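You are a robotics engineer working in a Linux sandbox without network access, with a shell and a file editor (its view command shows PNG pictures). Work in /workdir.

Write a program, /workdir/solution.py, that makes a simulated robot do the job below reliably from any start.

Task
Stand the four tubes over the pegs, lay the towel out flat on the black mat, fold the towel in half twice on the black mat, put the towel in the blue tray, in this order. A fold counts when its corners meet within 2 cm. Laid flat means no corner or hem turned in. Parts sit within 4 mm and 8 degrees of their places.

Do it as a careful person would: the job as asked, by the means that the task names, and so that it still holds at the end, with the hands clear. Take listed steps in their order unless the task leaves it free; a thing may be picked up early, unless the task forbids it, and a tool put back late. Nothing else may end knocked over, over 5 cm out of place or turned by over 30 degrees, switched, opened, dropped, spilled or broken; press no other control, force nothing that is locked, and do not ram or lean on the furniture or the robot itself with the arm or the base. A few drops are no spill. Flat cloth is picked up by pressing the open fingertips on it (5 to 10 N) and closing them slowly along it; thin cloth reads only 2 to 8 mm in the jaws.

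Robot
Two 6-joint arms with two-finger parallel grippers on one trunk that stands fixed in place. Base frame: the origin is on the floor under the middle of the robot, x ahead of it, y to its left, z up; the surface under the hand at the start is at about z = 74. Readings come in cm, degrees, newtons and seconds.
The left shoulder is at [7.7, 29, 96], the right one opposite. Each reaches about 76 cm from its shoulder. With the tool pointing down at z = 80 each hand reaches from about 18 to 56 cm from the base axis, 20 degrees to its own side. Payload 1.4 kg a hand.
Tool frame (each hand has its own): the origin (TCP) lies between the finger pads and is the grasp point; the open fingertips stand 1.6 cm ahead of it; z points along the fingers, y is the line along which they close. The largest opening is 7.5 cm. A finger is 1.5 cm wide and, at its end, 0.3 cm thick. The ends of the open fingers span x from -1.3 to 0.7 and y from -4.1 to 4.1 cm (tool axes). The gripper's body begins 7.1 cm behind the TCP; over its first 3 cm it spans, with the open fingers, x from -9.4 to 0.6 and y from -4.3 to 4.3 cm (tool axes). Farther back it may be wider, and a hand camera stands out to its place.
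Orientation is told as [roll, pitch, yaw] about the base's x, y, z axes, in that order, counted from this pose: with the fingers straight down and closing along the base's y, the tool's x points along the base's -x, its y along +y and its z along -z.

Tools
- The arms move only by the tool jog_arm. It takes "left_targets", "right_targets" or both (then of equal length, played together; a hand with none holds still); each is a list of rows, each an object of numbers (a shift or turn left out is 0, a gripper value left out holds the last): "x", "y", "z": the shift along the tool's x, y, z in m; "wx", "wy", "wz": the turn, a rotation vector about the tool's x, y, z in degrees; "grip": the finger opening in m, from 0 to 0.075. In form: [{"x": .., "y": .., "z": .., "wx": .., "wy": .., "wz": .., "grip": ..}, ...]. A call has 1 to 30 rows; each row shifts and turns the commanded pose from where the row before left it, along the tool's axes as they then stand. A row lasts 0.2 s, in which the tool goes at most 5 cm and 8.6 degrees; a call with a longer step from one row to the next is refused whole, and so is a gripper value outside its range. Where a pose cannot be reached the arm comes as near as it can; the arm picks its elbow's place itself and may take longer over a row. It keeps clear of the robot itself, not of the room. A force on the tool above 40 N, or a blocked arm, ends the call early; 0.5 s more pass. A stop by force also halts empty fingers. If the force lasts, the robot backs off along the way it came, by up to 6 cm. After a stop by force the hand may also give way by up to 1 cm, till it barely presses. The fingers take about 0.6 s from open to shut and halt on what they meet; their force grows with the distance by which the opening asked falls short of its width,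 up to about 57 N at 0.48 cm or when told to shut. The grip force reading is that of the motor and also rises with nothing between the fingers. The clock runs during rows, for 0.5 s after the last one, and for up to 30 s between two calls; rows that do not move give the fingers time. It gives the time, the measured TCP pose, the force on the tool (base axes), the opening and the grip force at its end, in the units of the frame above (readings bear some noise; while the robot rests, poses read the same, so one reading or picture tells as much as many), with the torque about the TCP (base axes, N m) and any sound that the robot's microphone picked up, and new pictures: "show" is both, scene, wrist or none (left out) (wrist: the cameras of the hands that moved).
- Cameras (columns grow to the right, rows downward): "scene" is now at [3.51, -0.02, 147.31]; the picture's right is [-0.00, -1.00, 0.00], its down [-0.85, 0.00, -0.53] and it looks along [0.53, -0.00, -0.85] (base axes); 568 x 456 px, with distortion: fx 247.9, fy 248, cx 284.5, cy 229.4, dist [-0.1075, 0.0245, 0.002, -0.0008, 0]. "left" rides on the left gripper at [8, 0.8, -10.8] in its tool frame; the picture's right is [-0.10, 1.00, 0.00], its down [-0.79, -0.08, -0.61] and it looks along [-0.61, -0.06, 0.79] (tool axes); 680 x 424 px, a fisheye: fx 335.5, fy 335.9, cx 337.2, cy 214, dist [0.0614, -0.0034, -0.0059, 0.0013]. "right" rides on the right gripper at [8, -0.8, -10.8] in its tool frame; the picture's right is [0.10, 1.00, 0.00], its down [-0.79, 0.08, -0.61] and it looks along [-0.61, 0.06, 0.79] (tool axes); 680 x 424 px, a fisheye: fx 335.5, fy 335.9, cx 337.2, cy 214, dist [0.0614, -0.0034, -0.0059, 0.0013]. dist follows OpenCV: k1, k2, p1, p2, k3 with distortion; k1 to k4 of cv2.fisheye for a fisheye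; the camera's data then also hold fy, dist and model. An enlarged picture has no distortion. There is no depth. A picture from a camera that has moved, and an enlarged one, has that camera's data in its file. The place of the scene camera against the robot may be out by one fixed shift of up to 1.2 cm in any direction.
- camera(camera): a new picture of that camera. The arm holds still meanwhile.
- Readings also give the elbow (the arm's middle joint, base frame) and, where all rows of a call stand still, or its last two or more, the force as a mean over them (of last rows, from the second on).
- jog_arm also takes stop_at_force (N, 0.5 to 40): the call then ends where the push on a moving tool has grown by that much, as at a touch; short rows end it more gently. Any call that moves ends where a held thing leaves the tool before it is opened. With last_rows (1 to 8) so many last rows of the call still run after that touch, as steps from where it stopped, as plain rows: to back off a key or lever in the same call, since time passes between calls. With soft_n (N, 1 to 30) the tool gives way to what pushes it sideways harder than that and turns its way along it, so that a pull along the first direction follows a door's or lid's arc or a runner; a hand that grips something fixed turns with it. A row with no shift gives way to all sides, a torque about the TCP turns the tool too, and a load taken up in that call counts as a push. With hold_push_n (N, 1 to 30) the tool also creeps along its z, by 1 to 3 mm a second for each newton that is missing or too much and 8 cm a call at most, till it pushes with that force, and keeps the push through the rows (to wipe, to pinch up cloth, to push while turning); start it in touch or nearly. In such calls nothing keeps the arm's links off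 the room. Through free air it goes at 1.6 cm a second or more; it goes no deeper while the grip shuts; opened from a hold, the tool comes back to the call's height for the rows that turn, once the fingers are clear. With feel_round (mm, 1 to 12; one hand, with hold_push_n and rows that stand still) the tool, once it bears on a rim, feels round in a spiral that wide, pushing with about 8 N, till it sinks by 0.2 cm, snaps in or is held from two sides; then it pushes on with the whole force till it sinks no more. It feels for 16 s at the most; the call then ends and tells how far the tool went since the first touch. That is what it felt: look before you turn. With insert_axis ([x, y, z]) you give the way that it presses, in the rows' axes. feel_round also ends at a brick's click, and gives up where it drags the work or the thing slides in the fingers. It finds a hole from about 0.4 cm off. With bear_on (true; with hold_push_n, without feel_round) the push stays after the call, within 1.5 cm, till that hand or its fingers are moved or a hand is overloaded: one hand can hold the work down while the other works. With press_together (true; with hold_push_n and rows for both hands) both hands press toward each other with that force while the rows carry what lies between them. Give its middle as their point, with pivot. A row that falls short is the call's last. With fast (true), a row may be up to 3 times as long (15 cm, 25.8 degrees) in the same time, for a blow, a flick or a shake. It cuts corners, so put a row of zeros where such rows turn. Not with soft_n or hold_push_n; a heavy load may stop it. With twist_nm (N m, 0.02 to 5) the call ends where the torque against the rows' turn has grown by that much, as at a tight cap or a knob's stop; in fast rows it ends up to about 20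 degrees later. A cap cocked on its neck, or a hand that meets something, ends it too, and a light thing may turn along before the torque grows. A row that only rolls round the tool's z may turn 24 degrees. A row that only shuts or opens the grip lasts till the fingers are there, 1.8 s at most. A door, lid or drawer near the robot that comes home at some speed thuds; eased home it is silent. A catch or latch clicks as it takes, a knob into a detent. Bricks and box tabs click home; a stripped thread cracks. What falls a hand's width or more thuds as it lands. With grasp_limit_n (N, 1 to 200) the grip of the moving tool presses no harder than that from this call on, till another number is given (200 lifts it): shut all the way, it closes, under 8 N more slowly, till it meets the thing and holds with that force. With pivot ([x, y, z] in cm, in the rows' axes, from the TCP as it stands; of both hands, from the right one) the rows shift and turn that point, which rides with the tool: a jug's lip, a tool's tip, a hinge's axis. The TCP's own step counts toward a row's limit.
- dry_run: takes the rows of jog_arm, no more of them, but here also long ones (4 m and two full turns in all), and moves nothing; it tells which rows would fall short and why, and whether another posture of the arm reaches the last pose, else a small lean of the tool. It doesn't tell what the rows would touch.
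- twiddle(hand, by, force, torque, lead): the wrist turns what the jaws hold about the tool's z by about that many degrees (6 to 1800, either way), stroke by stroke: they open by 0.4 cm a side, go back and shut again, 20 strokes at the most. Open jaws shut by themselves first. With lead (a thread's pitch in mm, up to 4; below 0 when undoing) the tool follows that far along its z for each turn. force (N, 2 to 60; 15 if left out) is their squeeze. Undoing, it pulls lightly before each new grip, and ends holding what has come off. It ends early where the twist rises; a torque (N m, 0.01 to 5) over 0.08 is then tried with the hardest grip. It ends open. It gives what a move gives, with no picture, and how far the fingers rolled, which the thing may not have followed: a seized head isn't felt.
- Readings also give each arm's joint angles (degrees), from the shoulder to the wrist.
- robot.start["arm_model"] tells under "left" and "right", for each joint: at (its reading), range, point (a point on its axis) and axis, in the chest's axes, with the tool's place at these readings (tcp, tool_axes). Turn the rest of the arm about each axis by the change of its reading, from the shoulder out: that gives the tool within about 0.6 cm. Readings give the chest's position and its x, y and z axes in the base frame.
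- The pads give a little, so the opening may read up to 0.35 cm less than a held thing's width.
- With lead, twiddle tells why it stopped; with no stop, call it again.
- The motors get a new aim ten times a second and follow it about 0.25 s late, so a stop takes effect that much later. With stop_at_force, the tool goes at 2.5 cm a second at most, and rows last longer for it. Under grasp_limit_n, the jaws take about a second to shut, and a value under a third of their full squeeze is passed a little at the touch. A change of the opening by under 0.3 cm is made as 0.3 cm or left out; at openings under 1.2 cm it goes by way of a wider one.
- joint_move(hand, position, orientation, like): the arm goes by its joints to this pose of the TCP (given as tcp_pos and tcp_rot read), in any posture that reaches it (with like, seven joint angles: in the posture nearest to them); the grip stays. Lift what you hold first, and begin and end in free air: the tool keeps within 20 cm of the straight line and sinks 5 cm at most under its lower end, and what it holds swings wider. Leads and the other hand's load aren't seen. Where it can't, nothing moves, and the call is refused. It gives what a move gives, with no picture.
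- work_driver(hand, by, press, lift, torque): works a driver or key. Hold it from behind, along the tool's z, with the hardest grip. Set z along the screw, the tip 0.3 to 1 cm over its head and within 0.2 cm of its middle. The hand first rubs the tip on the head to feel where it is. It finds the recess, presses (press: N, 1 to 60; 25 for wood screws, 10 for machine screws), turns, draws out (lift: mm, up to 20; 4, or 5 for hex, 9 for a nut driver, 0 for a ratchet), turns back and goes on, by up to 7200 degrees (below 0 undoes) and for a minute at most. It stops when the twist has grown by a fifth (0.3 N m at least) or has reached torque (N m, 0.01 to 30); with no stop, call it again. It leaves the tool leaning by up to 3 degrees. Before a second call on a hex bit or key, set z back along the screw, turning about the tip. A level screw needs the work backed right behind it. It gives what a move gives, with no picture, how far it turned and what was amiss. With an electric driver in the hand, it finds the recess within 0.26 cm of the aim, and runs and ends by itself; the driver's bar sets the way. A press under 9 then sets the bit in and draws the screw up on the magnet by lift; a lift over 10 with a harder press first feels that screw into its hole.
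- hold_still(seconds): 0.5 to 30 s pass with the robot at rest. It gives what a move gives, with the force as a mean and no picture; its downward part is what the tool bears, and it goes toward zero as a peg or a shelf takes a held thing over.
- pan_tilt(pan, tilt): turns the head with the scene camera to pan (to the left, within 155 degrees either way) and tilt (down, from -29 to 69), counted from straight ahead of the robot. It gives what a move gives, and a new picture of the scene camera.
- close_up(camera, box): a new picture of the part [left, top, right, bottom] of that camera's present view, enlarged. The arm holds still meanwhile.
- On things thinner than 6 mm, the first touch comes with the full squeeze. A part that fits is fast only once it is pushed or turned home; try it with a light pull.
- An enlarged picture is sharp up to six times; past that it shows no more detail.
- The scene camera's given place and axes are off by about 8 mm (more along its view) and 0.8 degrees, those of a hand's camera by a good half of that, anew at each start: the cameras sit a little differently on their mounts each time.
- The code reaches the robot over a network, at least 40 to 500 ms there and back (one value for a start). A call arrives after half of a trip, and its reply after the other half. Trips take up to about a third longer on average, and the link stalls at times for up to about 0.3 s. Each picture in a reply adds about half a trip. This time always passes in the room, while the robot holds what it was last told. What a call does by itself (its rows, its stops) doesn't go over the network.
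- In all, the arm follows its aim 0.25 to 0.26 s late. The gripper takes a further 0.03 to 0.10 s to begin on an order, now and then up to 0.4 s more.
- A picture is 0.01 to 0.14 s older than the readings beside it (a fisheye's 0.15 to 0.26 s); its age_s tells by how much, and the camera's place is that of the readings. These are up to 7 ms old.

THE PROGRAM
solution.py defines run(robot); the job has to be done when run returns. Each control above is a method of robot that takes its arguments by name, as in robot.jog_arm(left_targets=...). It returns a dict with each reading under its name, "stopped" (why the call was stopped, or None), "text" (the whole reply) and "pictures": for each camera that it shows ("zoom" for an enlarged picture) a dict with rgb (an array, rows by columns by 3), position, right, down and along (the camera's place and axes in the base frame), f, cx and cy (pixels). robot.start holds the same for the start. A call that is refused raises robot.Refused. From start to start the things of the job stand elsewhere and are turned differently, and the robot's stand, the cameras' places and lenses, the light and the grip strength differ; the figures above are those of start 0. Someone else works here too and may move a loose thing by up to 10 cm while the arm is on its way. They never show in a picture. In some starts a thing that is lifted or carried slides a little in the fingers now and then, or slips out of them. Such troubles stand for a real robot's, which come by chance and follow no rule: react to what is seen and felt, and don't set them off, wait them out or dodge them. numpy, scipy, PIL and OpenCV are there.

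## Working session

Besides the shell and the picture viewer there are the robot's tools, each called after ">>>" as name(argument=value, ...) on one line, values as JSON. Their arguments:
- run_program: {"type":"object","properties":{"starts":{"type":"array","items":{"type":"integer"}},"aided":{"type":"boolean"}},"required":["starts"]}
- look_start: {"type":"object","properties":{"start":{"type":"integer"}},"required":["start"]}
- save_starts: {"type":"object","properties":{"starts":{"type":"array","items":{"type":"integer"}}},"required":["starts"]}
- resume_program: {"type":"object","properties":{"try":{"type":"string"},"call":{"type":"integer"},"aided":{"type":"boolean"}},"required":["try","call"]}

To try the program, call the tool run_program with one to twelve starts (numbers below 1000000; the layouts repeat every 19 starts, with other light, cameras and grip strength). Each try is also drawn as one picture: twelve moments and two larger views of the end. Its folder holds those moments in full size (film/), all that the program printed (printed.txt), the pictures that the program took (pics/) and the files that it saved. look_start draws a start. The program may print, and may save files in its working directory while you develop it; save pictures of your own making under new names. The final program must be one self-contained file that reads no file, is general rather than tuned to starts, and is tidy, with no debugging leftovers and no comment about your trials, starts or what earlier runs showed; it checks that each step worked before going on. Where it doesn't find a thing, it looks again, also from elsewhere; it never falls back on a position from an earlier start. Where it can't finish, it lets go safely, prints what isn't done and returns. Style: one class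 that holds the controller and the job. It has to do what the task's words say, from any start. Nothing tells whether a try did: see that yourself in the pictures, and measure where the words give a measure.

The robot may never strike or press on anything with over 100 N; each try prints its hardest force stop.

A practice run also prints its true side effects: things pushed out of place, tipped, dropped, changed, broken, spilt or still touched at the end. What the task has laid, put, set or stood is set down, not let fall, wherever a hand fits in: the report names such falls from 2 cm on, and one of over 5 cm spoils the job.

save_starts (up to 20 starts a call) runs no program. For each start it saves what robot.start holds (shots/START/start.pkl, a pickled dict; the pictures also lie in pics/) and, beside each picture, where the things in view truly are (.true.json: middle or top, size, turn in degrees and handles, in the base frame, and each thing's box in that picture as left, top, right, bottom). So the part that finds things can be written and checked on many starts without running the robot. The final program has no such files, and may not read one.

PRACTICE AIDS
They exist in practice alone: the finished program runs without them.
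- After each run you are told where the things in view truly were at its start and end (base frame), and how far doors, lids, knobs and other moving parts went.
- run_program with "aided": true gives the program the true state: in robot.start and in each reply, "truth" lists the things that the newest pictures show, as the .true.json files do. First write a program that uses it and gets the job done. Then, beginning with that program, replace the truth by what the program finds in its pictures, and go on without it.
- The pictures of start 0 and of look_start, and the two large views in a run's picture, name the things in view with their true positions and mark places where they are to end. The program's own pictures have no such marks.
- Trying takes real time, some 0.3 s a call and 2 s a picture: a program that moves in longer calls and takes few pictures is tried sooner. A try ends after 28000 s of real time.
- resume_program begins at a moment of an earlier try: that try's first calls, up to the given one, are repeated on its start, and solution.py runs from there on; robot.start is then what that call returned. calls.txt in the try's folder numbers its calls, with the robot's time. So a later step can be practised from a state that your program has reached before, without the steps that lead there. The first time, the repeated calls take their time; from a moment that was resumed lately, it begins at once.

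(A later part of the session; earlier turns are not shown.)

View /workdir/pics/m.png

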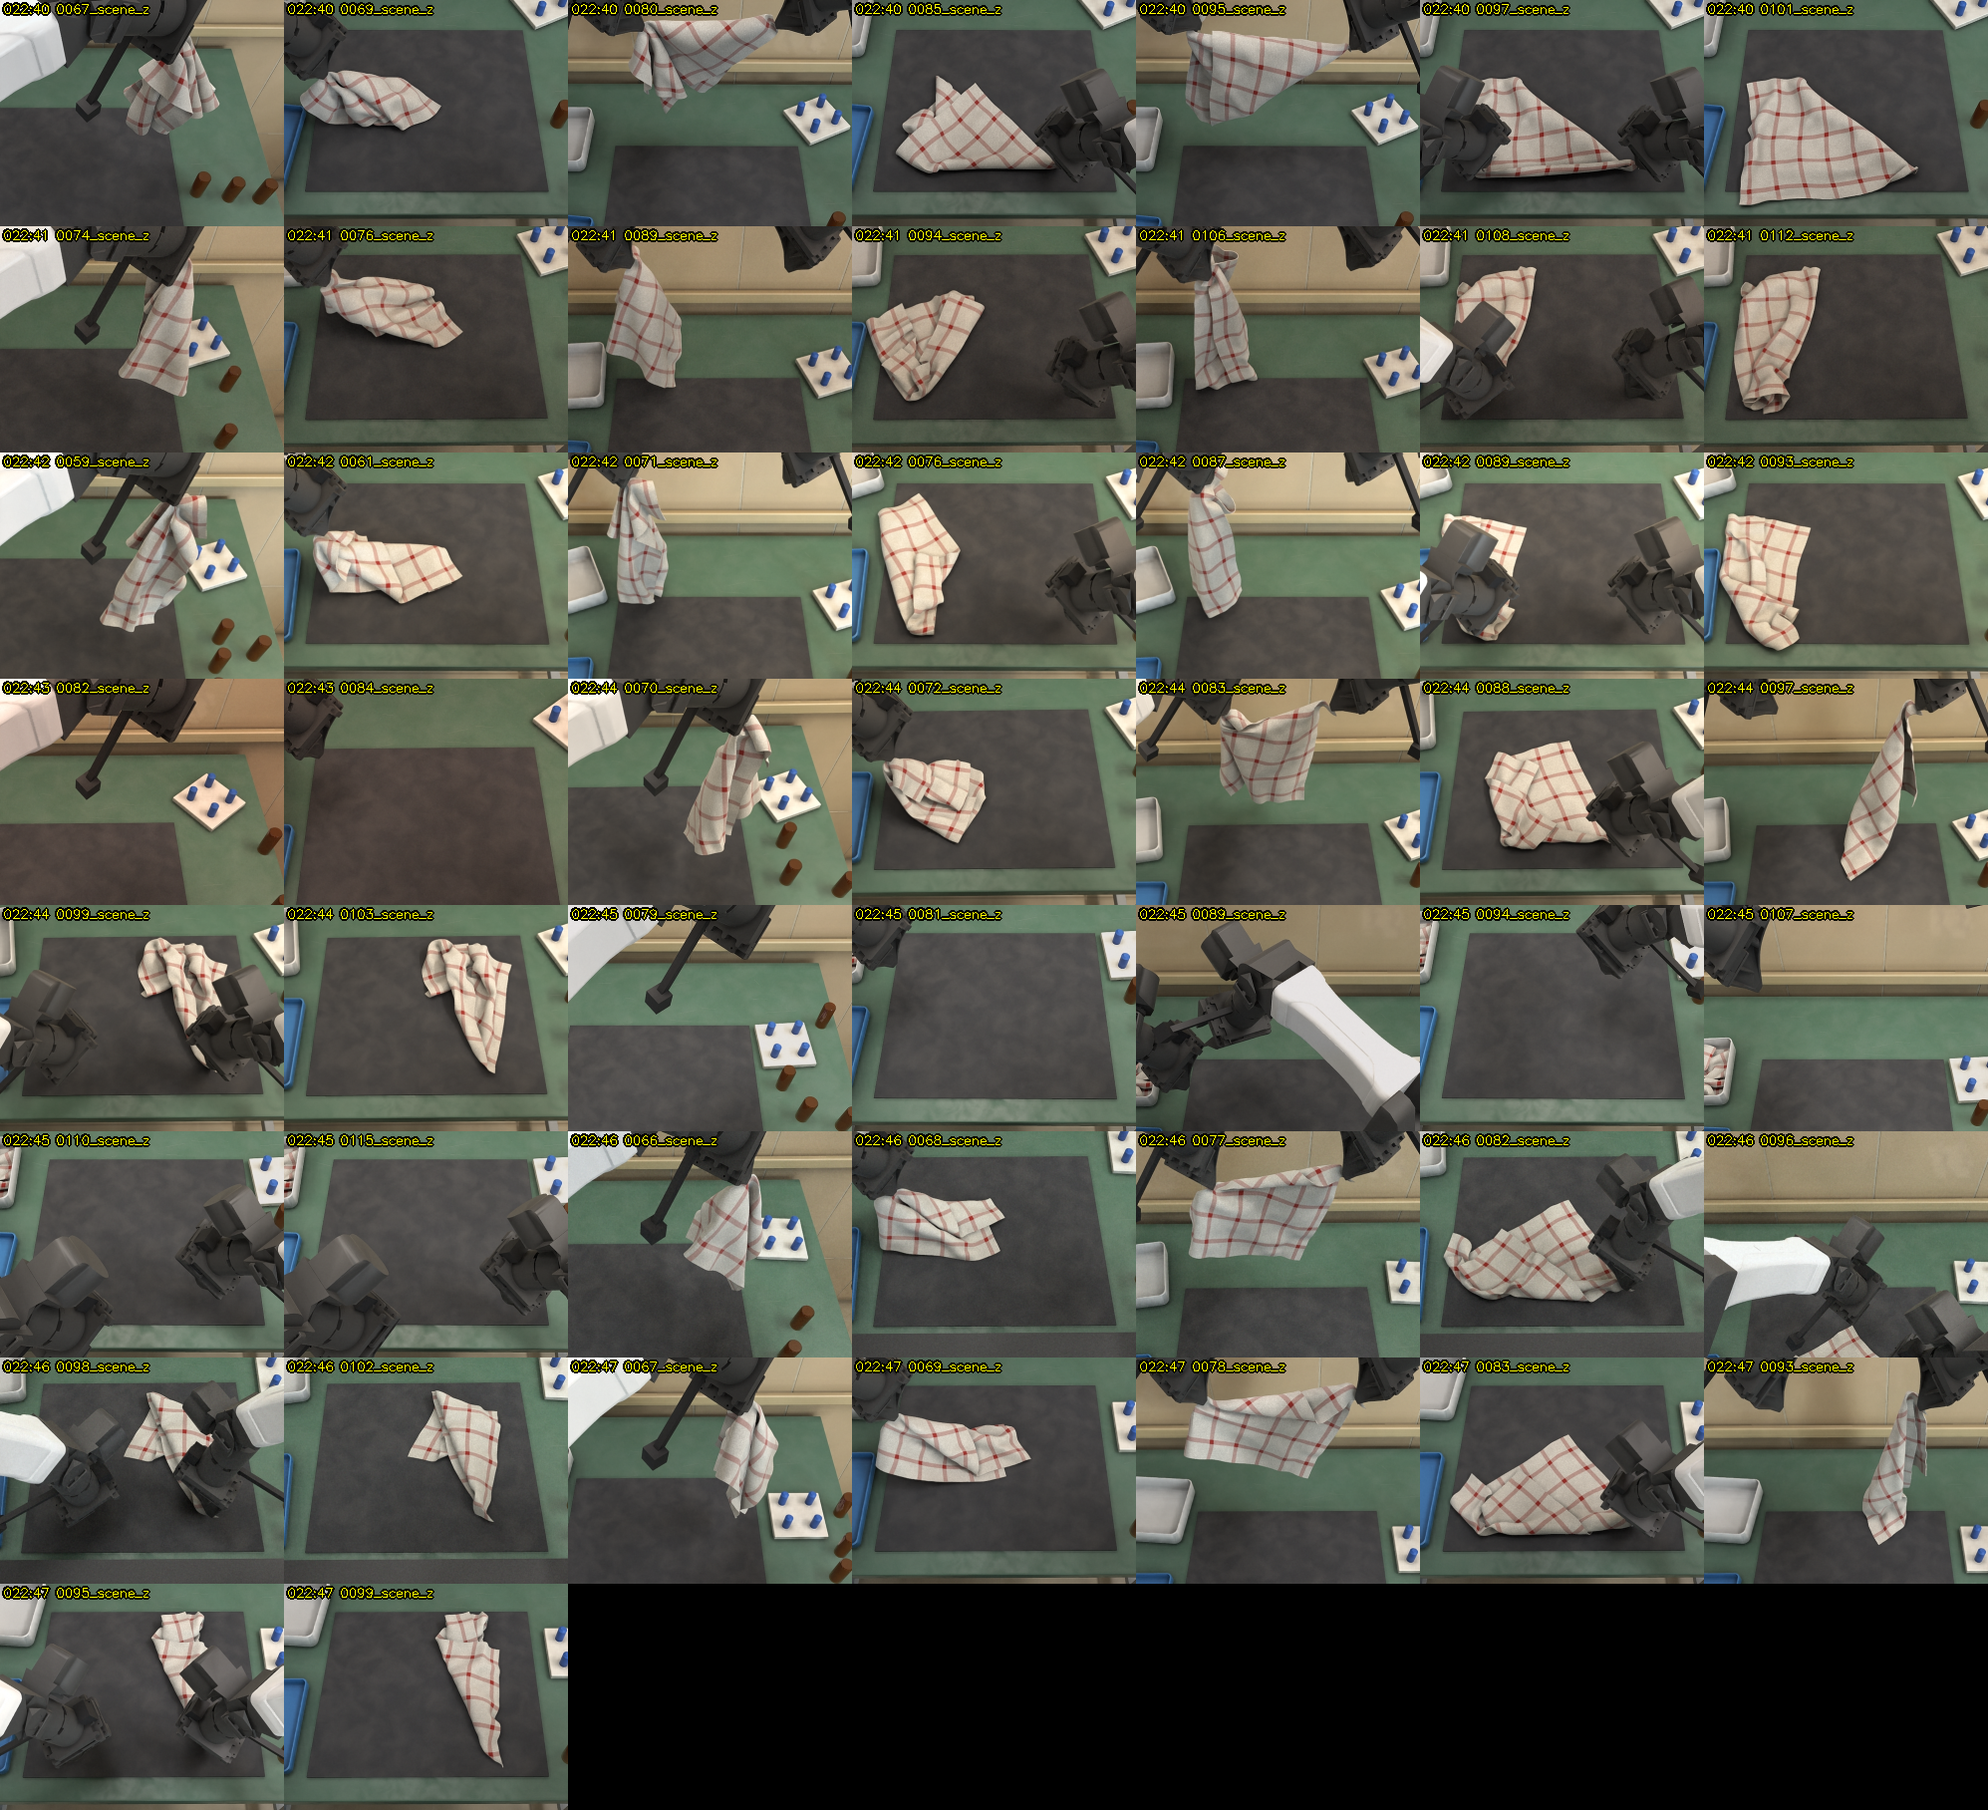

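```bash
cd /workdir; ls; wc -l src/*.py dev/*.py; cat src/a_head.py src/b_geom.py
```

```text
dev
pics
runs
shots
solution.py
src
start0
   60 src/a_head.py
  146 src/b_geom.py
  121 src/c_motion.py
  197 src/d_cam.py
   17 src/e_cloth_see.py
  142 dev/base.py
   18 dev/e1.py
   26 dev/e10.py
   18 dev/e11.py
    8 dev/e12.py
   23 dev/e13.py
   19 dev/e2.py
   14 dev/e3.py
   22 dev/e4.py
   22 dev/e5.py
   14 dev/e6.py
   15 dev/e7.py
   26 dev/e8.py
   16 dev/e9.py
   18 dev/kin0.py
  126 dev/mixin.py
   20 dev/mont.py
   22 dev/off.py
   20 dev/t1.py
    7 dev/t2.py
   25 dev/t3.py
   16 dev/t4.py
   14 dev/t5.py
   47 dev/t_cal.py
   18 dev/t_ik.py
   16 dev/t_k.py
   56 dev/t_loc.py
   12 dev/t_ov.py
   59 dev/t_pick_cal.py
   19 dev/util.py
 1419 total
"""Stand four tubes over the pegs, spread the towel, fold it twice and put it in the tray.

Lengths are in cm and angles in degrees.  A pose is (position, 3 x 3 axes) of a hand's TCP.
"""
import itertools

import cv2
import numpy as np
from scipy import ndimage
from scipy.optimize import least_squares
from scipy.spatial.transform import Rotation

HANDS = ("left", "right")
UP = np.array([0.0, 0.0, 1.0])
FINGERS_DOWN = np.diag([-1.0, 1.0, -1.0])

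# The arm, with the joints in the order: yaw, shoulder, elbow, wrist pitch, wrist side, roll.
ARM_BASE = {"left": np.array([6.0, 30.0, 96.0]), "right": np.array([6.0, -30.0, 96.0])}
SHOULDER, UPPER_ARM, FOREARM, WRIST, HAND = 2.0, 26.4, (24.5, 6.0), 7.4, (4.4, 16.63)
JOINT_LOW = np.array([-140.0, -75.0, 15.0, -88.0, -88.0, -118.0])
JOINT_HIGH = np.array([140.0, 118.0, 175.0, 88.0, 88.0, 118.0])
FRICTION = np.array([0.35, 1.3, 0.9, 0.75, 0.9, 0.8])  # how far a moving joint trails its aim
SAG = np.array([0.0, 0.2, 0.0, 0.1, 0.0, 0.0])
LAG = np.array([0.0, 0.0, 0.0, 0.7, 0.5, 0.5])  # in rows: the wrist follows later than the arm
STIFFNESS = np.array([80.0, 80.0, 80.0, 10.0, 10.0, 10.0])  # N m / rad
FINGERTIP = np.array([0.0, 0.0, 1.6])
# Balls (place in the tool's axes, radius) that hold a hand, and the rounded edge (x, z, radius) of the robot's plate.
HAND_PARTS = np.array([[0, 0, 0, 3.5], [-4.4, 0, -9, 7.7], [8, 0, -10.8, 3.5], [-4.4, 0, -17, 6.5]])
PLATE_EDGE = (14.1, 82.3, 3.5)
HAND_LOW = np.array([[10, 2.5, -9], [10, -2.5, -9], [-9.4, 4.3, -7.1], [-9.4, -4.3, -7.1]])
# What the hand hides of its own camera's picture, and how unsure the calibrated figures are.
OWN_HAND = np.array([[60, 424], [85, 310], [165, 200], [235, 148], [280, 148], [275, 315],
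                     [395, 315], [395, 148], [450, 148], [520, 200], [600, 310], [620, 424]])
ARM_DOUBT = np.r_[2, 2, 2, 3, 3, 3, 0.5, 0.5, 1.2, 1.2, 1.2, 0.3, 0.3, 0.3, 0.3, 0.3, 0.5, 0.4, 0.4, 0.4]
SCENE_DOUBT = np.r_[1.0, 1.0, 1.2, 0.8, 0.8, 0.8]
# Postures over the mat for calibrating: ahead, outward, height; heading inward, lean, tip inward.
CALIBRATION = ((-19, 18, 20, -20, 10, 30), (-7, 12, 11, -20, -30, 10), (-5, 1, 11, -30, -20, 10),
               (-8, 6, 11, -50, 20, 30), (6, 7, 11, 0, 20, 0), (-16, -2, 20, 30, 10, 0),
               (3, 17, 14, 110, 20, -10), (-17, 16, 14, 70, -20, -10))

TABLE_Z, MAT_Z = 74.0, 74.3
CELL = 0.1  # of plan views


class Unfinished(Exception):
    """A step could not be done."""


class Job:
    """The controller and the job."""

    def __init__(self, robot):
        self.robot = robot
        self.now = dict(robot.start)
        self.arm_error = {hand: np.zeros(len(ARM_DOUBT)) for hand in HANDS}
        self.scene_error = np.zeros(6)
        self.sightings = []
        self.mat = None  # x, y, yaw, half depth, half width
        self.sent, self.goal, self.lead = {}, {}, {}

    # ------------------------------------------------------------------ geometry

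    @staticmethod
    def turn(vector):
        """Rotation matrix of a rotation vector."""
        return cv2.Rodrigues(np.radians(np.asarray(vector, float)))[0]

    @staticmethod
    def turn_between(a, b):
        """Rotation vector, in the axes a, that leads from the axes a to the axes b."""
        return Rotation.from_matrix(a.T @ b).as_rotvec(degrees=True)

    @staticmethod
    def unit(v):
        v = np.asarray(v, float)
        return v / (np.linalg.norm(v, axis=-1, keepdims=True) + 1e-12)

    @staticmethod
    def heading(v):
        return float(np.degrees(np.arctan2(v[1], v[0])))

    @staticmethod
    def level(heading):
        """Level unit vector with this heading."""
        return np.array([np.cos(np.radians(heading)), np.sin(np.radians(heading)), 0.0])

    def axes(self, heading=0.0, lean=0.0, side=0.0):
        """Tool axes: the fingers lean from straight down toward the heading, then to its left."""
        return (self.turn([0, 0, heading]) @ self.turn([0, -lean, 0])
                @ self.turn([side, 0, 0]) @ FINGERS_DOWN)

    def chain(self, hand, q):
        """Nominal pose at the joint angles q, and each joint's point and axis."""
        links = (([0, 0, 0], [0, 0, 1], q[0]), ([SHOULDER, 0, 0], [0, 1, 0], q[1]),
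                 ([0, 0, UPPER_ARM], [0, 1, 0], q[2] - 90),
                 ([FOREARM[0], 0, FOREARM[1]], [0, 1, 0], q[3] - 90),
                 ([0, 0, -WRIST], [1, 0, 0], q[4]), ([0, 0, 0], [0, 0, -1], q[5]))
        p, frame, points, spins = ARM_BASE[hand], np.eye(3), [], []
        for offset, axis, angle in links:
            p = p + frame @ offset
            points.append(p)
            spins.append(frame @ axis)
            frame = frame @ self.turn(np.multiply(axis, angle))
        frame = frame @ FINGERS_DOWN
        return (p + frame @ [HAND[0], 0, HAND[1]], frame), np.array(points), np.array(spins)

    def solve(self, hand, pose):
        """Nominal joint angles for a pose; out of reach the elbow comes out under its limit."""
        p, frame = pose
        w = p - frame @ [HAND[0], 0, HAND[1]] - ARM_BASE[hand]
        yaw = self.heading(w)
        frame = self.turn([0, 0, -yaw]) @ frame
        side, pitch = np.arcsin(np.clip(frame[1, 2], -1, 1)), np.arctan2(frame[0, 2], -frame[2, 2])
        r = np.hypot(w[0], w[1]) - SHOULDER - WRIST * np.sin(pitch)
        h = w[2] + WRIST * np.cos(pitch)
        fore = np.hypot(*FOREARM)
        c = (r * r + h * h - UPPER_ARM ** 2 - fore ** 2) / (2 * UPPER_ARM * fore)
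        bend = np.arccos(np.clip(c, -1, 1))
        shoulder = np.arctan2(r, h) - np.arctan2(fore * np.sin(bend), UPPER_ARM + fore * np.cos(bend))
        elbow = bend + np.arctan2(FOREARM[1], FOREARM[0])
        shoulder, elbow, pitch, side = np.degrees([shoulder, elbow, pitch, side])
        roll = self.heading(self.axes(0, pitch, side).T @ frame[:, 0])
        beyond = 100 * max(c - 1, 0)
        return np.array([yaw, shoulder, elbow - beyond, 180 - pitch - shoulder - elbow, side, roll])

    @staticmethod
    def joint_errors(q, error):
        """True less read joint angles: fixed offsets, and the bending under the arm's weight."""
        upper, fore = np.sin(np.radians(q[1])), np.sin(np.radians(q[1] + q[2] - 14))
        return error[:6] + [0, error[6] * (upper + fore), error[7] * fore, 0, 0, 0]

    def true_pose(self, hand, q, error=None):
        """Where the hand really is when its joints read q."""
        error = self.arm_error[hand] if error is None else error
        p, frame = self.chain(hand, q + self.joint_errors(q, error))[0]
        tilt = self.turn(error[11:14])
        return ARM_BASE[hand] + error[8:11] + tilt @ (p - ARM_BASE[hand]), tilt @ frame

    def joints_for(self, hand, pose):
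        """The joint readings at which the hand really has this pose."""
        error = self.arm_error[hand]
        tilt = self.turn(error[11:14]).T
        q = self.solve(hand, (ARM_BASE[hand] + tilt @ (pose[0] - ARM_BASE[hand] - error[8:11]),
                              tilt @ pose[1]))
        return q - self.joint_errors(q, error)

    def balls(self, hand, q):
        """Balls (x, y, z, radius) that hold the hand and the forearm at the joint angles q."""
        (p, frame), points, _ = self.chain(hand, q)
        forearm = np.linspace(points[3], points[2], 4)
        return np.r_[np.c_[p + HAND_PARTS[:, :3] @ frame.T, HAND_PARTS[:, 3]], np.c_[forearm, np.full(4, 6.0)]]

    def room(self, hand, *poses):
        """How far the arm stays from its limits and from the robot at these poses; below zero: out of reach."""
        q = np.array([self.joints_for(hand, pose) for pose in poses])
        room = min((q - JOINT_LOW).min(), (JOINT_HIGH - q).min())
        for angles in q:
            balls, (shoulder, elbow) = self.balls(hand, angles)[:4], self.chain(hand, angles)[1][1:3]
            x, _, z, radius = balls.T
            plate = np.hypot(np.maximum(x - PLATE_EDGE[0], 0), z - PLATE_EDGE[1]) - PLATE_EDGE[2]
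            arm = np.linalg.norm(balls[:, None, :3] - np.linspace(shoulder, elbow, 9), axis=-1).min(1) - 3
            room = min(room, 3 * (np.minimum(plate, arm) - radius).min())
        return room

    @staticmethod
    def at_tip(tip, frame):
        """The pose that puts the fingertips at a point."""
        return np.asarray(tip, float) - frame @ FINGERTIP, frame

    def tip(self, hand):
        p, frame = self.aim(hand)
        return p + frame @ FINGERTIP

    @staticmethod
    def headroom(pose):
        """Height of the hand's camera and body over the table."""
        return (pose[0] + HAND_LOW @ pose[1].T)[:, 2].min() - TABLE_Z

    def easy(self, hand, tip, frame):
        """The fingertips at a point, with the axes as near to the given ones as the arm manages with ease."""
        bearing = self.bearing(hand, tip)
        frames = [frame] + [self.axes(bearing + turn, lean, side) for turn in range(-75, 76, 15)
                            for lean in range(-20, 81, 10) for side in (-30, -15, 0, 15, 30)]
        poses = [self.at_tip(tip, f) for f in sorted(frames, key=lambda f: -np.trace(f.T @ frame))]
        return next((pose for pose in poses if self.headroom(pose) > 1.5 and self.room(hand, pose) > 6), poses[0])

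    def apart(self, poses):
        """The gap between the arms at these poses (hand: pose); a hand without one stays where it is."""
        a, b = (self.balls(hand, self.joints_for(hand, poses[hand]) if hand in poses else self.goal[hand])
                for hand in HANDS)
        return (np.linalg.norm(a[:, None, :3] - b[:, :3], axis=-1) - a[:, None, 3] - b[:, 3]).min()

    def joints(self, hand):
        q = np.delete(np.array(self.now[hand + "_joint angles"], float), 2) - [0, 0, 0, 0, 90, 0]
        return q * ([-1, 1, 1, 1, 1, -1] if hand == "left" else [1, 1, 1, 1, -1, 1])

    def pose(self, hand):
        return self.true_pose(hand, self.joints(hand))

    def aim(self, hand):
        """The pose that the hand was last sent to."""
        return self.true_pose(hand, self.goal[hand])

    def bearing(self, hand, point):
        return self.heading(point[:2] - ARM_BASE[hand][:2])
```

```bash
cd /workdir; cat src/c_motion.py src/d_cam.py
```

```text
    # -------------------------------------------------------------------- motion

    def call(self, tool, **arguments):
        reply = getattr(self.robot, tool)(**arguments)
        self.now.update(reply)
        return reply

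    def swing(self, hand, q):
        """Go to joint angles by the robot's own joint move, which also tells what it aims at."""
        p, frame = self.chain(hand, q)[0]
        angles = Rotation.from_matrix(frame @ FINGERS_DOWN).as_euler("xyz", degrees=True)
        try:
            if self.call("joint_move", hand=hand, position=p.tolist(), orientation=angles.tolist())["stopped"]:
                q = self.joints(hand)
        except self.robot.Refused:
            q = self.joints(hand)
        self.sent[hand], self.goal[hand], self.lead[hand] = q, q, np.zeros(6)

    def send(self, aims, grips=None):
        """Play joint aims (hand: list) and openings (hand: list or number); False if stopped."""
        rows = {hand: [] for hand in aims}
        for i in range(len(next(iter(aims.values())))):
            for parts in itertools.count(1):
                steps = {hand: self.rows_to(hand, aims[hand][i], parts) for hand in aims}
                if all(np.linalg.norm(s[:3]) < 0.0495 and np.linalg.norm(s[3:]) < 8.5
                       for hand in aims for s in steps[hand]):
                    break
            for hand in aims:
                rows[hand] += [dict(zip(("x", "y", "z", "wx", "wy", "wz"), s.tolist())) for s in steps[hand]]
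                self.sent[hand] = aims[hand][i]
                if grips and hand in grips:
                    openings = np.atleast_1d(grips[hand])
                    rows[hand][-1]["grip"] = float(openings[min(i, len(openings) - 1)]) / 100
        for i in range(0, len(next(iter(rows.values()))), 30):
            reply = self.call("jog_arm", **{hand + "_targets": rows[hand][i:i + 30] for hand in aims})
            short = [hand for hand in aims if reply["stopped"] or hand + " hand out of reach" in reply["text"]]
            for hand in short:
                self.swing(hand, self.joints(hand))
            if short:
                return False
        return True

    def rows_to(self, hand, q, parts):
        poses = [self.chain(hand, between)[0] for between in np.linspace(self.sent[hand], q, parts + 1)]
        return [np.r_[a[1].T @ (b[0] - a[0]) / 100, self.turn_between(a[1], b[1])]
                for a, b in zip(poses, poses[1:])]

    def follow(self, paths, grips=None):
        """Follow paths of joint angles, each joint's aim leading it by its friction and its lag."""
        aims = {hand: [] for hand in paths}
        for hand, path in paths.items():
            for q in np.clip([*path, path[-1]], JOINT_LOW + 1, JOINT_HIGH - 1):
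                change, self.goal[hand] = q - self.goal[hand], q
                self.lead[hand] = np.clip(self.lead[hand] + 6 * change, -FRICTION, FRICTION)
                ahead = np.clip(LAG * change, -6, 6)
                aims[hand].append(np.clip(q + self.lead[hand] + ahead - SAG, JOINT_LOW, JOINT_HIGH))
        return self.send(aims, grips)

    def line(self, a, b, count):
        turn = self.turn_between(a[1], b[1])
        return [(a[0] + (b[0] - a[0]) * s, a[1] @ self.turn(turn * s))
                for s in np.arange(1, count + 1) / count]

    def glide(self, ways, step=3.5, grips=None):
        """Move hands together in straight lines through their lists of poses."""
        at = {hand: self.aim(hand) for hand in ways}
        paths = {hand: [] for hand in ways}
        for poses in zip(*ways.values()):
            to = dict(zip(ways, poses))
            count = int(np.ceil(max(max(np.linalg.norm(to[hand][0] - at[hand][0]) / step, 1e-3,
                                        np.linalg.norm(self.turn_between(at[hand][1], to[hand][1])) / 7.5)
                                    for hand in ways)))
            for hand in ways:
                paths[hand] += [self.joints_for(hand, pose) for pose in self.line(at[hand], to[hand], count)]
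            at = to
        return self.follow(paths, grips)

    def move(self, hand, *poses, step=3.5, grip=None):
        return self.glide({hand: poses}, step, None if grip is None else {hand: grip})

    def sweep(self, poses, grip=None):
        """Move hands (hand: pose) through free air, evenly in their joints."""
        to = {hand: self.joints_for(hand, pose) for hand, pose in poses.items()}
        count = max(int(np.abs(to[hand] - self.goal[hand]).max() / 20) + 1 for hand in to)
        paths = {hand: np.linspace(self.goal[hand], to[hand], count + 1)[1:] for hand in to}
        return self.follow(paths, None if grip is None else dict.fromkeys(to, grip))

    def settle(self, *hands, within=0.2, tries=4):
        """Nudge the joints that friction has left short, till the hands are where they were sent."""
        for _ in range(tries):
            aims = {}
            for hand in hands:
                (p, frame), (goal, goal_frame) = self.pose(hand), self.aim(hand)
                if max(np.linalg.norm(p - goal), np.linalg.norm(self.turn_between(frame, goal_frame)) / 6) < within:
                    continue
                short, lead = self.goal[hand] - self.joints(hand), self.lead[hand]
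                pushing = short * lead > 0
                nudged = np.where(pushing, np.sign(short) * np.maximum(np.abs(lead + short), 0.8 * FRICTION),
                                  0.8 * FRICTION * np.sign(short))
                self.lead[hand] = np.clip(np.where(np.abs(short) > within / 2, nudged, lead),
                                          -2.5 * FRICTION, 2.5 * FRICTION)
                aims[hand] = [np.clip(self.goal[hand] + self.lead[hand] - SAG, JOINT_LOW, JOINT_HIGH)]
            if not aims or not self.send(aims):
                return

    def pushing(self, hand, force):
        """The joint aim with which the hand, at its goal, pushes with a force (N) at the fingertips."""
        (p, frame), points, spins = self.chain(hand, self.goal[hand])
        torque = np.cross(spins, p + frame @ FINGERTIP - points) @ force / 100
        return self.goal[hand] + self.lead[hand] - SAG + np.degrees(torque / STIFFNESS)

    def grip(self, openings):
        """Open or shut fingers (hand: opening) while the hands stand."""
        return self.send({hand: [self.sent[hand]] for hand in openings}, openings)

    def parked(self, hand):
        return ARM_BASE[hand] + [13.5, -1 if hand == "left" else -5, 0], self.axes(-15 if hand == "left" else -5)

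    def park(self, *hands):
        self.sweep({hand: self.parked(hand) for hand in hands})

    # ------------------------------------------------------------------- cameras

    def look(self, camera, box=None):
        """A new picture, whole or of a box, with the camera's calibrated place."""
        if box is None:
            picture = self.call("camera", camera=camera)["pictures"][camera]
        else:
            picture = self.call("close_up", camera=camera, box=[int(v) for v in box])["pictures"]["zoom"]
        told = (np.array(picture["position"]), np.column_stack([picture[k] for k in ("right", "down", "along")]))
        view = dict(picture, camera=camera, told=told, joints=None if camera == "scene" else self.joints(camera))
        view["place"] = self.camera_place(view, self.scene_error if camera == "scene" else self.arm_error[camera])
        return view

    def camera_place(self, view, error):
        p, frame = view["told"]
        if view["camera"] != "scene":
            read, read_frame = self.chain(view["camera"], view["joints"])[0]
            true, true_frame = self.true_pose(view["camera"], view["joints"], error)
            shift = true_frame @ read_frame.T
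            p, frame = true + shift @ (p - read), shift @ frame
        return p + frame @ error[-6:-3], frame @ self.turn(error[-3:])

    @staticmethod
    def project(view, points):
        """Pixels of points."""
        local = (np.asarray(points, float) - view["place"][0]) @ view["place"][1]
        x, y, z = np.moveaxis(local, -1, 0)
        k, model = view.get("dist"), view.get("model")
        if model == "fisheye":
            r = np.hypot(x, y) + 1e-9
            angle = np.arctan2(r, z)
            scale = angle * np.polyval([*k[::-1], 1], angle ** 2) / r
            x, y = x * scale, y * scale
        else:
            x, y = x / np.maximum(z, 1e-3), y / np.maximum(z, 1e-3)
        if model == "radial":
            r2 = x * x + y * y
            scale = np.polyval([k[4], k[1], k[0], 1], r2)
            x, y = (x * scale + 2 * k[2] * x * y + k[3] * (r2 + 2 * x * x),
                    y * scale + k[2] * (r2 + 2 * y * y) + 2 * k[3] * x * y)
        return np.stack([view["cx"] + view["f"] * x, view["cy"] + view.get("fy", view["f"]) * y], -1)

    def rays(self, view, pixels):
        """Directions of pixels, in the camera's own axes."""
        flat = np.asarray(pixels, float).reshape(-1, 1, 2)
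        matrix = np.array([[view["f"], 0, view["cx"]], [0, view.get("fy", view["f"]), view["cy"]], [0, 0, 1.0]])
        undo = cv2.fisheye.undistortPoints if view.get("model") == "fisheye" else cv2.undistortPoints
        xy = undo(flat, matrix, np.array(view.get("dist", np.zeros(5)), float)).reshape(np.shape(pixels))
        return self.unit(np.concatenate([xy, np.ones_like(xy[..., :1])], -1))

    def at_height(self, view, pixels, z):
        """The points at the height z that pixels show."""
        p, frame = view["place"]
        d = self.rays(view, pixels) @ frame.T
        return p + d * ((z - p[2]) / np.minimum(d[..., 2], -1e-3))[..., None]

    def close_look(self, view, points):
        """An enlarged picture, from the camera of a whole view, that takes in the points."""
        height, width = view["rgb"].shape[:2]
        pixels = self.project(view, points)
        middle = (pixels.min(0) + pixels.max(0)) / 2
        half = np.maximum(np.ptp(pixels, axis=0) / 2, 30)
        low, high = np.maximum(middle - half, 0), np.minimum(middle + half, [width, height])
        return self.look(view["camera"], [*low, *high])

    @staticmethod
    def tints(rgb, blur=1.0):
        """Brightness, and the log ratios of green to red and of green to blue."""
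        r, g, b = np.moveaxis(cv2.GaussianBlur(rgb.astype(np.float32), (0, 0), blur) + 4, -1, 0)
        return g, np.log(g / r), np.log(g / b)

    def table_and_grey(self, rgb):
        light, over_red, over_blue = self.tints(rgb)
        green = over_red + over_blue
        table = (green > 0.24) & (over_red > 0.07) & (over_blue > 0.02)
        grey = (np.abs(green) < 0.16) & (np.abs(over_red - over_blue) < 0.3) & (light < 125)
        return ndimage.binary_opening(table), ndimage.binary_opening(grey)

    # --------------------------------------------------------------- calibration

    def mat_corners(self, mat=None, grow=0.0):
        x, y, yaw, depth, width = self.mat if mat is None else mat
        signs = np.array([[1, -1, 0], [1, 1, 0], [-1, 1, 0], [-1, -1, 0]])
        return [x, y, MAT_Z] + (signs * [depth + grow, width + grow, 0]) @ self.turn([0, 0, yaw]).T

    def find_mat(self, view):
        """The mat is the largest dark patch that the table's green surrounds."""
        table, grey = self.table_and_grey(view["rgb"])
        outline = np.zeros(table.shape, np.uint8)
        cv2.fillConvexPoly(outline, cv2.convexHull(np.argwhere(self.largest(table))[:, ::-1].copy()), 1)
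        patch = self.largest(ndimage.binary_opening(grey & (outline > 0), iterations=4))
        if patch.sum() < 2000:
            return None
        points = self.at_height(view, np.argwhere(patch)[:, ::-1], MAT_Z)[:, :2].astype(np.float32)
        (x, y), size, yaw = cv2.minAreaRect(points)
        quarters = int(round(yaw / 90))
        return np.array([x, y, yaw - 90 * quarters, *np.roll(size, quarters) / 2])

    @staticmethod
    def largest(mask):
        labels, count = ndimage.label(mask)
        return labels == 1 + np.argmax(np.bincount(labels.ravel())[1:]) if count else mask

    def mat_edges(self, view):
        """Rays to the mat's edges in a picture, as a list of (edge's number, rays)."""
        table, grey = self.table_and_grey(view["rgb"])
        green = self.tints(view["rgb"])[0]
        slope = np.stack([cv2.Sobel(green, cv2.CV_32F, 1, 0), cv2.Sobel(green, cv2.CV_32F, 0, 1)], -1) / 8
        steep = np.linalg.norm(slope, axis=-1)
        usable = np.pad(np.ones(np.subtract(steep.shape, 14), np.uint8), 7)
        if view.get("model") == "fisheye":
            cv2.fillPoly(usable, [OWN_HAND], 0)
        rows, columns = np.nonzero(usable & (steep > 2))
        across = np.round(5 * self.unit(slope[rows, columns])).astype(int)
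        between = table[rows + across[:, 1], columns + across[:, 0]] & grey[rows - across[:, 1], columns - across[:, 0]]
        rows, columns = rows[between], columns[between]
        if len(rows) < 50:
            return []
        pixels, out, here = np.c_[columns, rows], self.unit(slope[rows, columns]), steep[rows, columns]
        before, after = (ndimage.map_coordinates(steep, (pixels + s * out).T[::-1], order=1) for s in (-1, 1))
        crest = (here > before) & (here >= after)
        pixels = (pixels + out * (0.5 * (before - after) / (before - 2 * here + after - 1e-6))[:, None])[crest]
        rays, outer = self.rays(view, pixels), self.rays(view, pixels + out[crest])
        corners = (self.mat_corners() - view["place"][0]) @ view["place"][1]
        inward = self.unit(np.cross(np.roll(corners, -1, 0), corners))
        within = (rays @ inward.T > -0.17).all(1)
        found, dice = [], np.random.default_rng(0)
        for edge, normal in enumerate(inward):
            mine = rays[within & (np.abs(rays @ normal) < 0.17) & (self.unit(outer - rays) @ normal < -0.85)]
            if len(mine) < 40:
                continue
            planes = self.unit(np.cross(*mine[dice.integers(len(mine), size=(2, 150))]))
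            hits = (np.abs(planes @ mine.T) * view["f"] < 0.7) & (np.abs(planes @ normal) > 0.98)[:, None]
            mine = mine[hits[hits.sum(1).argmax()]]
            if len(mine) >= 40:
                _, along, plane = np.linalg.svd(mine, full_matrices=False)[2]
                ends = mine[np.argsort(mine @ along)[[len(mine) // 8, -len(mine) // 8]]]
                found.append((edge, ends - np.outer(ends @ plane, plane)))
        return found

    def sight_mat(self, view):
        edges = self.mat_edges(view)
        self.sightings.append(({k: view[k] for k in ("camera", "told", "joints")}, edges))
        return len(edges)

    def adjust(self):
        """Fit the mat and the errors of arms and cameras to all sightings of the mat's edges."""
        size = len(ARM_DOUBT)
        doubt = np.r_[ARM_DOUBT, ARM_DOUBT, SCENE_DOUBT]

        def split(x):
            return {"left": x[:size], "right": x[size:2 * size], "scene": x[2 * size:-5]}, x[-5:]

        def misses(x):
            errors, mat = split(x)
            corners, out = self.mat_corners(mat), []
            for view, edges in self.sightings:
                p, frame = self.camera_place(view, errors[view["camera"]])
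                sides = np.roll(corners, -1, 0) - corners
                facing = np.cross(sides, p - corners)[:, 2:] < 0  # there the mat's foot is seen
                normals = self.unit(np.cross(corners - facing * UP * (MAT_Z - TABLE_Z) - p, sides)) @ frame
                noise = 0.0005 if view["camera"] == "scene" else 0.004
                out += [rays @ normals[edge] / noise for edge, rays in edges]
            out = np.concatenate(out)
            return np.r_[out / (1 + (out / 3) ** 2) ** 0.25, x[:-5] / doubt, (mat - self.mat) / 5]

        start = np.r_[self.arm_error["left"], self.arm_error["right"], self.scene_error, self.mat]
        errors, self.mat = split(least_squares(misses, start, method="lm", ftol=1e-4).x)
        self.scene_error = errors.pop("scene")
        self.arm_error = errors

    def calibrate(self):
        """Show the mat to every camera from several postures and fit the robot's errors to it."""
        for hand in HANDS:
            self.swing(hand, self.joints_for(hand, self.parked(hand)))
        for pan in (0, 10, -10):
            self.call("pan_tilt", pan=pan, tilt=58)
            self.call("hold_still", seconds=0.5)
            self.overview = self.look("scene")
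            self.mat = self.find_mat(self.overview)
            if self.mat is not None:
                break
        else:
            raise Unfinished("the mat was not found")
        self.sight_mat(self.close_look(self.overview, self.mat_corners(grow=3)))
        for hand, side in zip(HANDS, (1, -1)):
            for dx, dy, z, heading, lean, tip in CALIBRATION:
                p = np.array([self.mat[0] + dx, self.mat[1] + side * dy, TABLE_Z + z])
                pose = p, self.axes(-side * heading, lean, -side * tip)
                if self.room(hand, pose) > 2:
                    self.sweep({hand: pose}, grip=7.5)
                    self.call("hold_still", seconds=0.5)
                    self.sight_mat(self.look(hand))
            self.park(hand)
        self.adjust()
        self.overview["place"] = self.camera_place(self.overview, self.scene_error)
```

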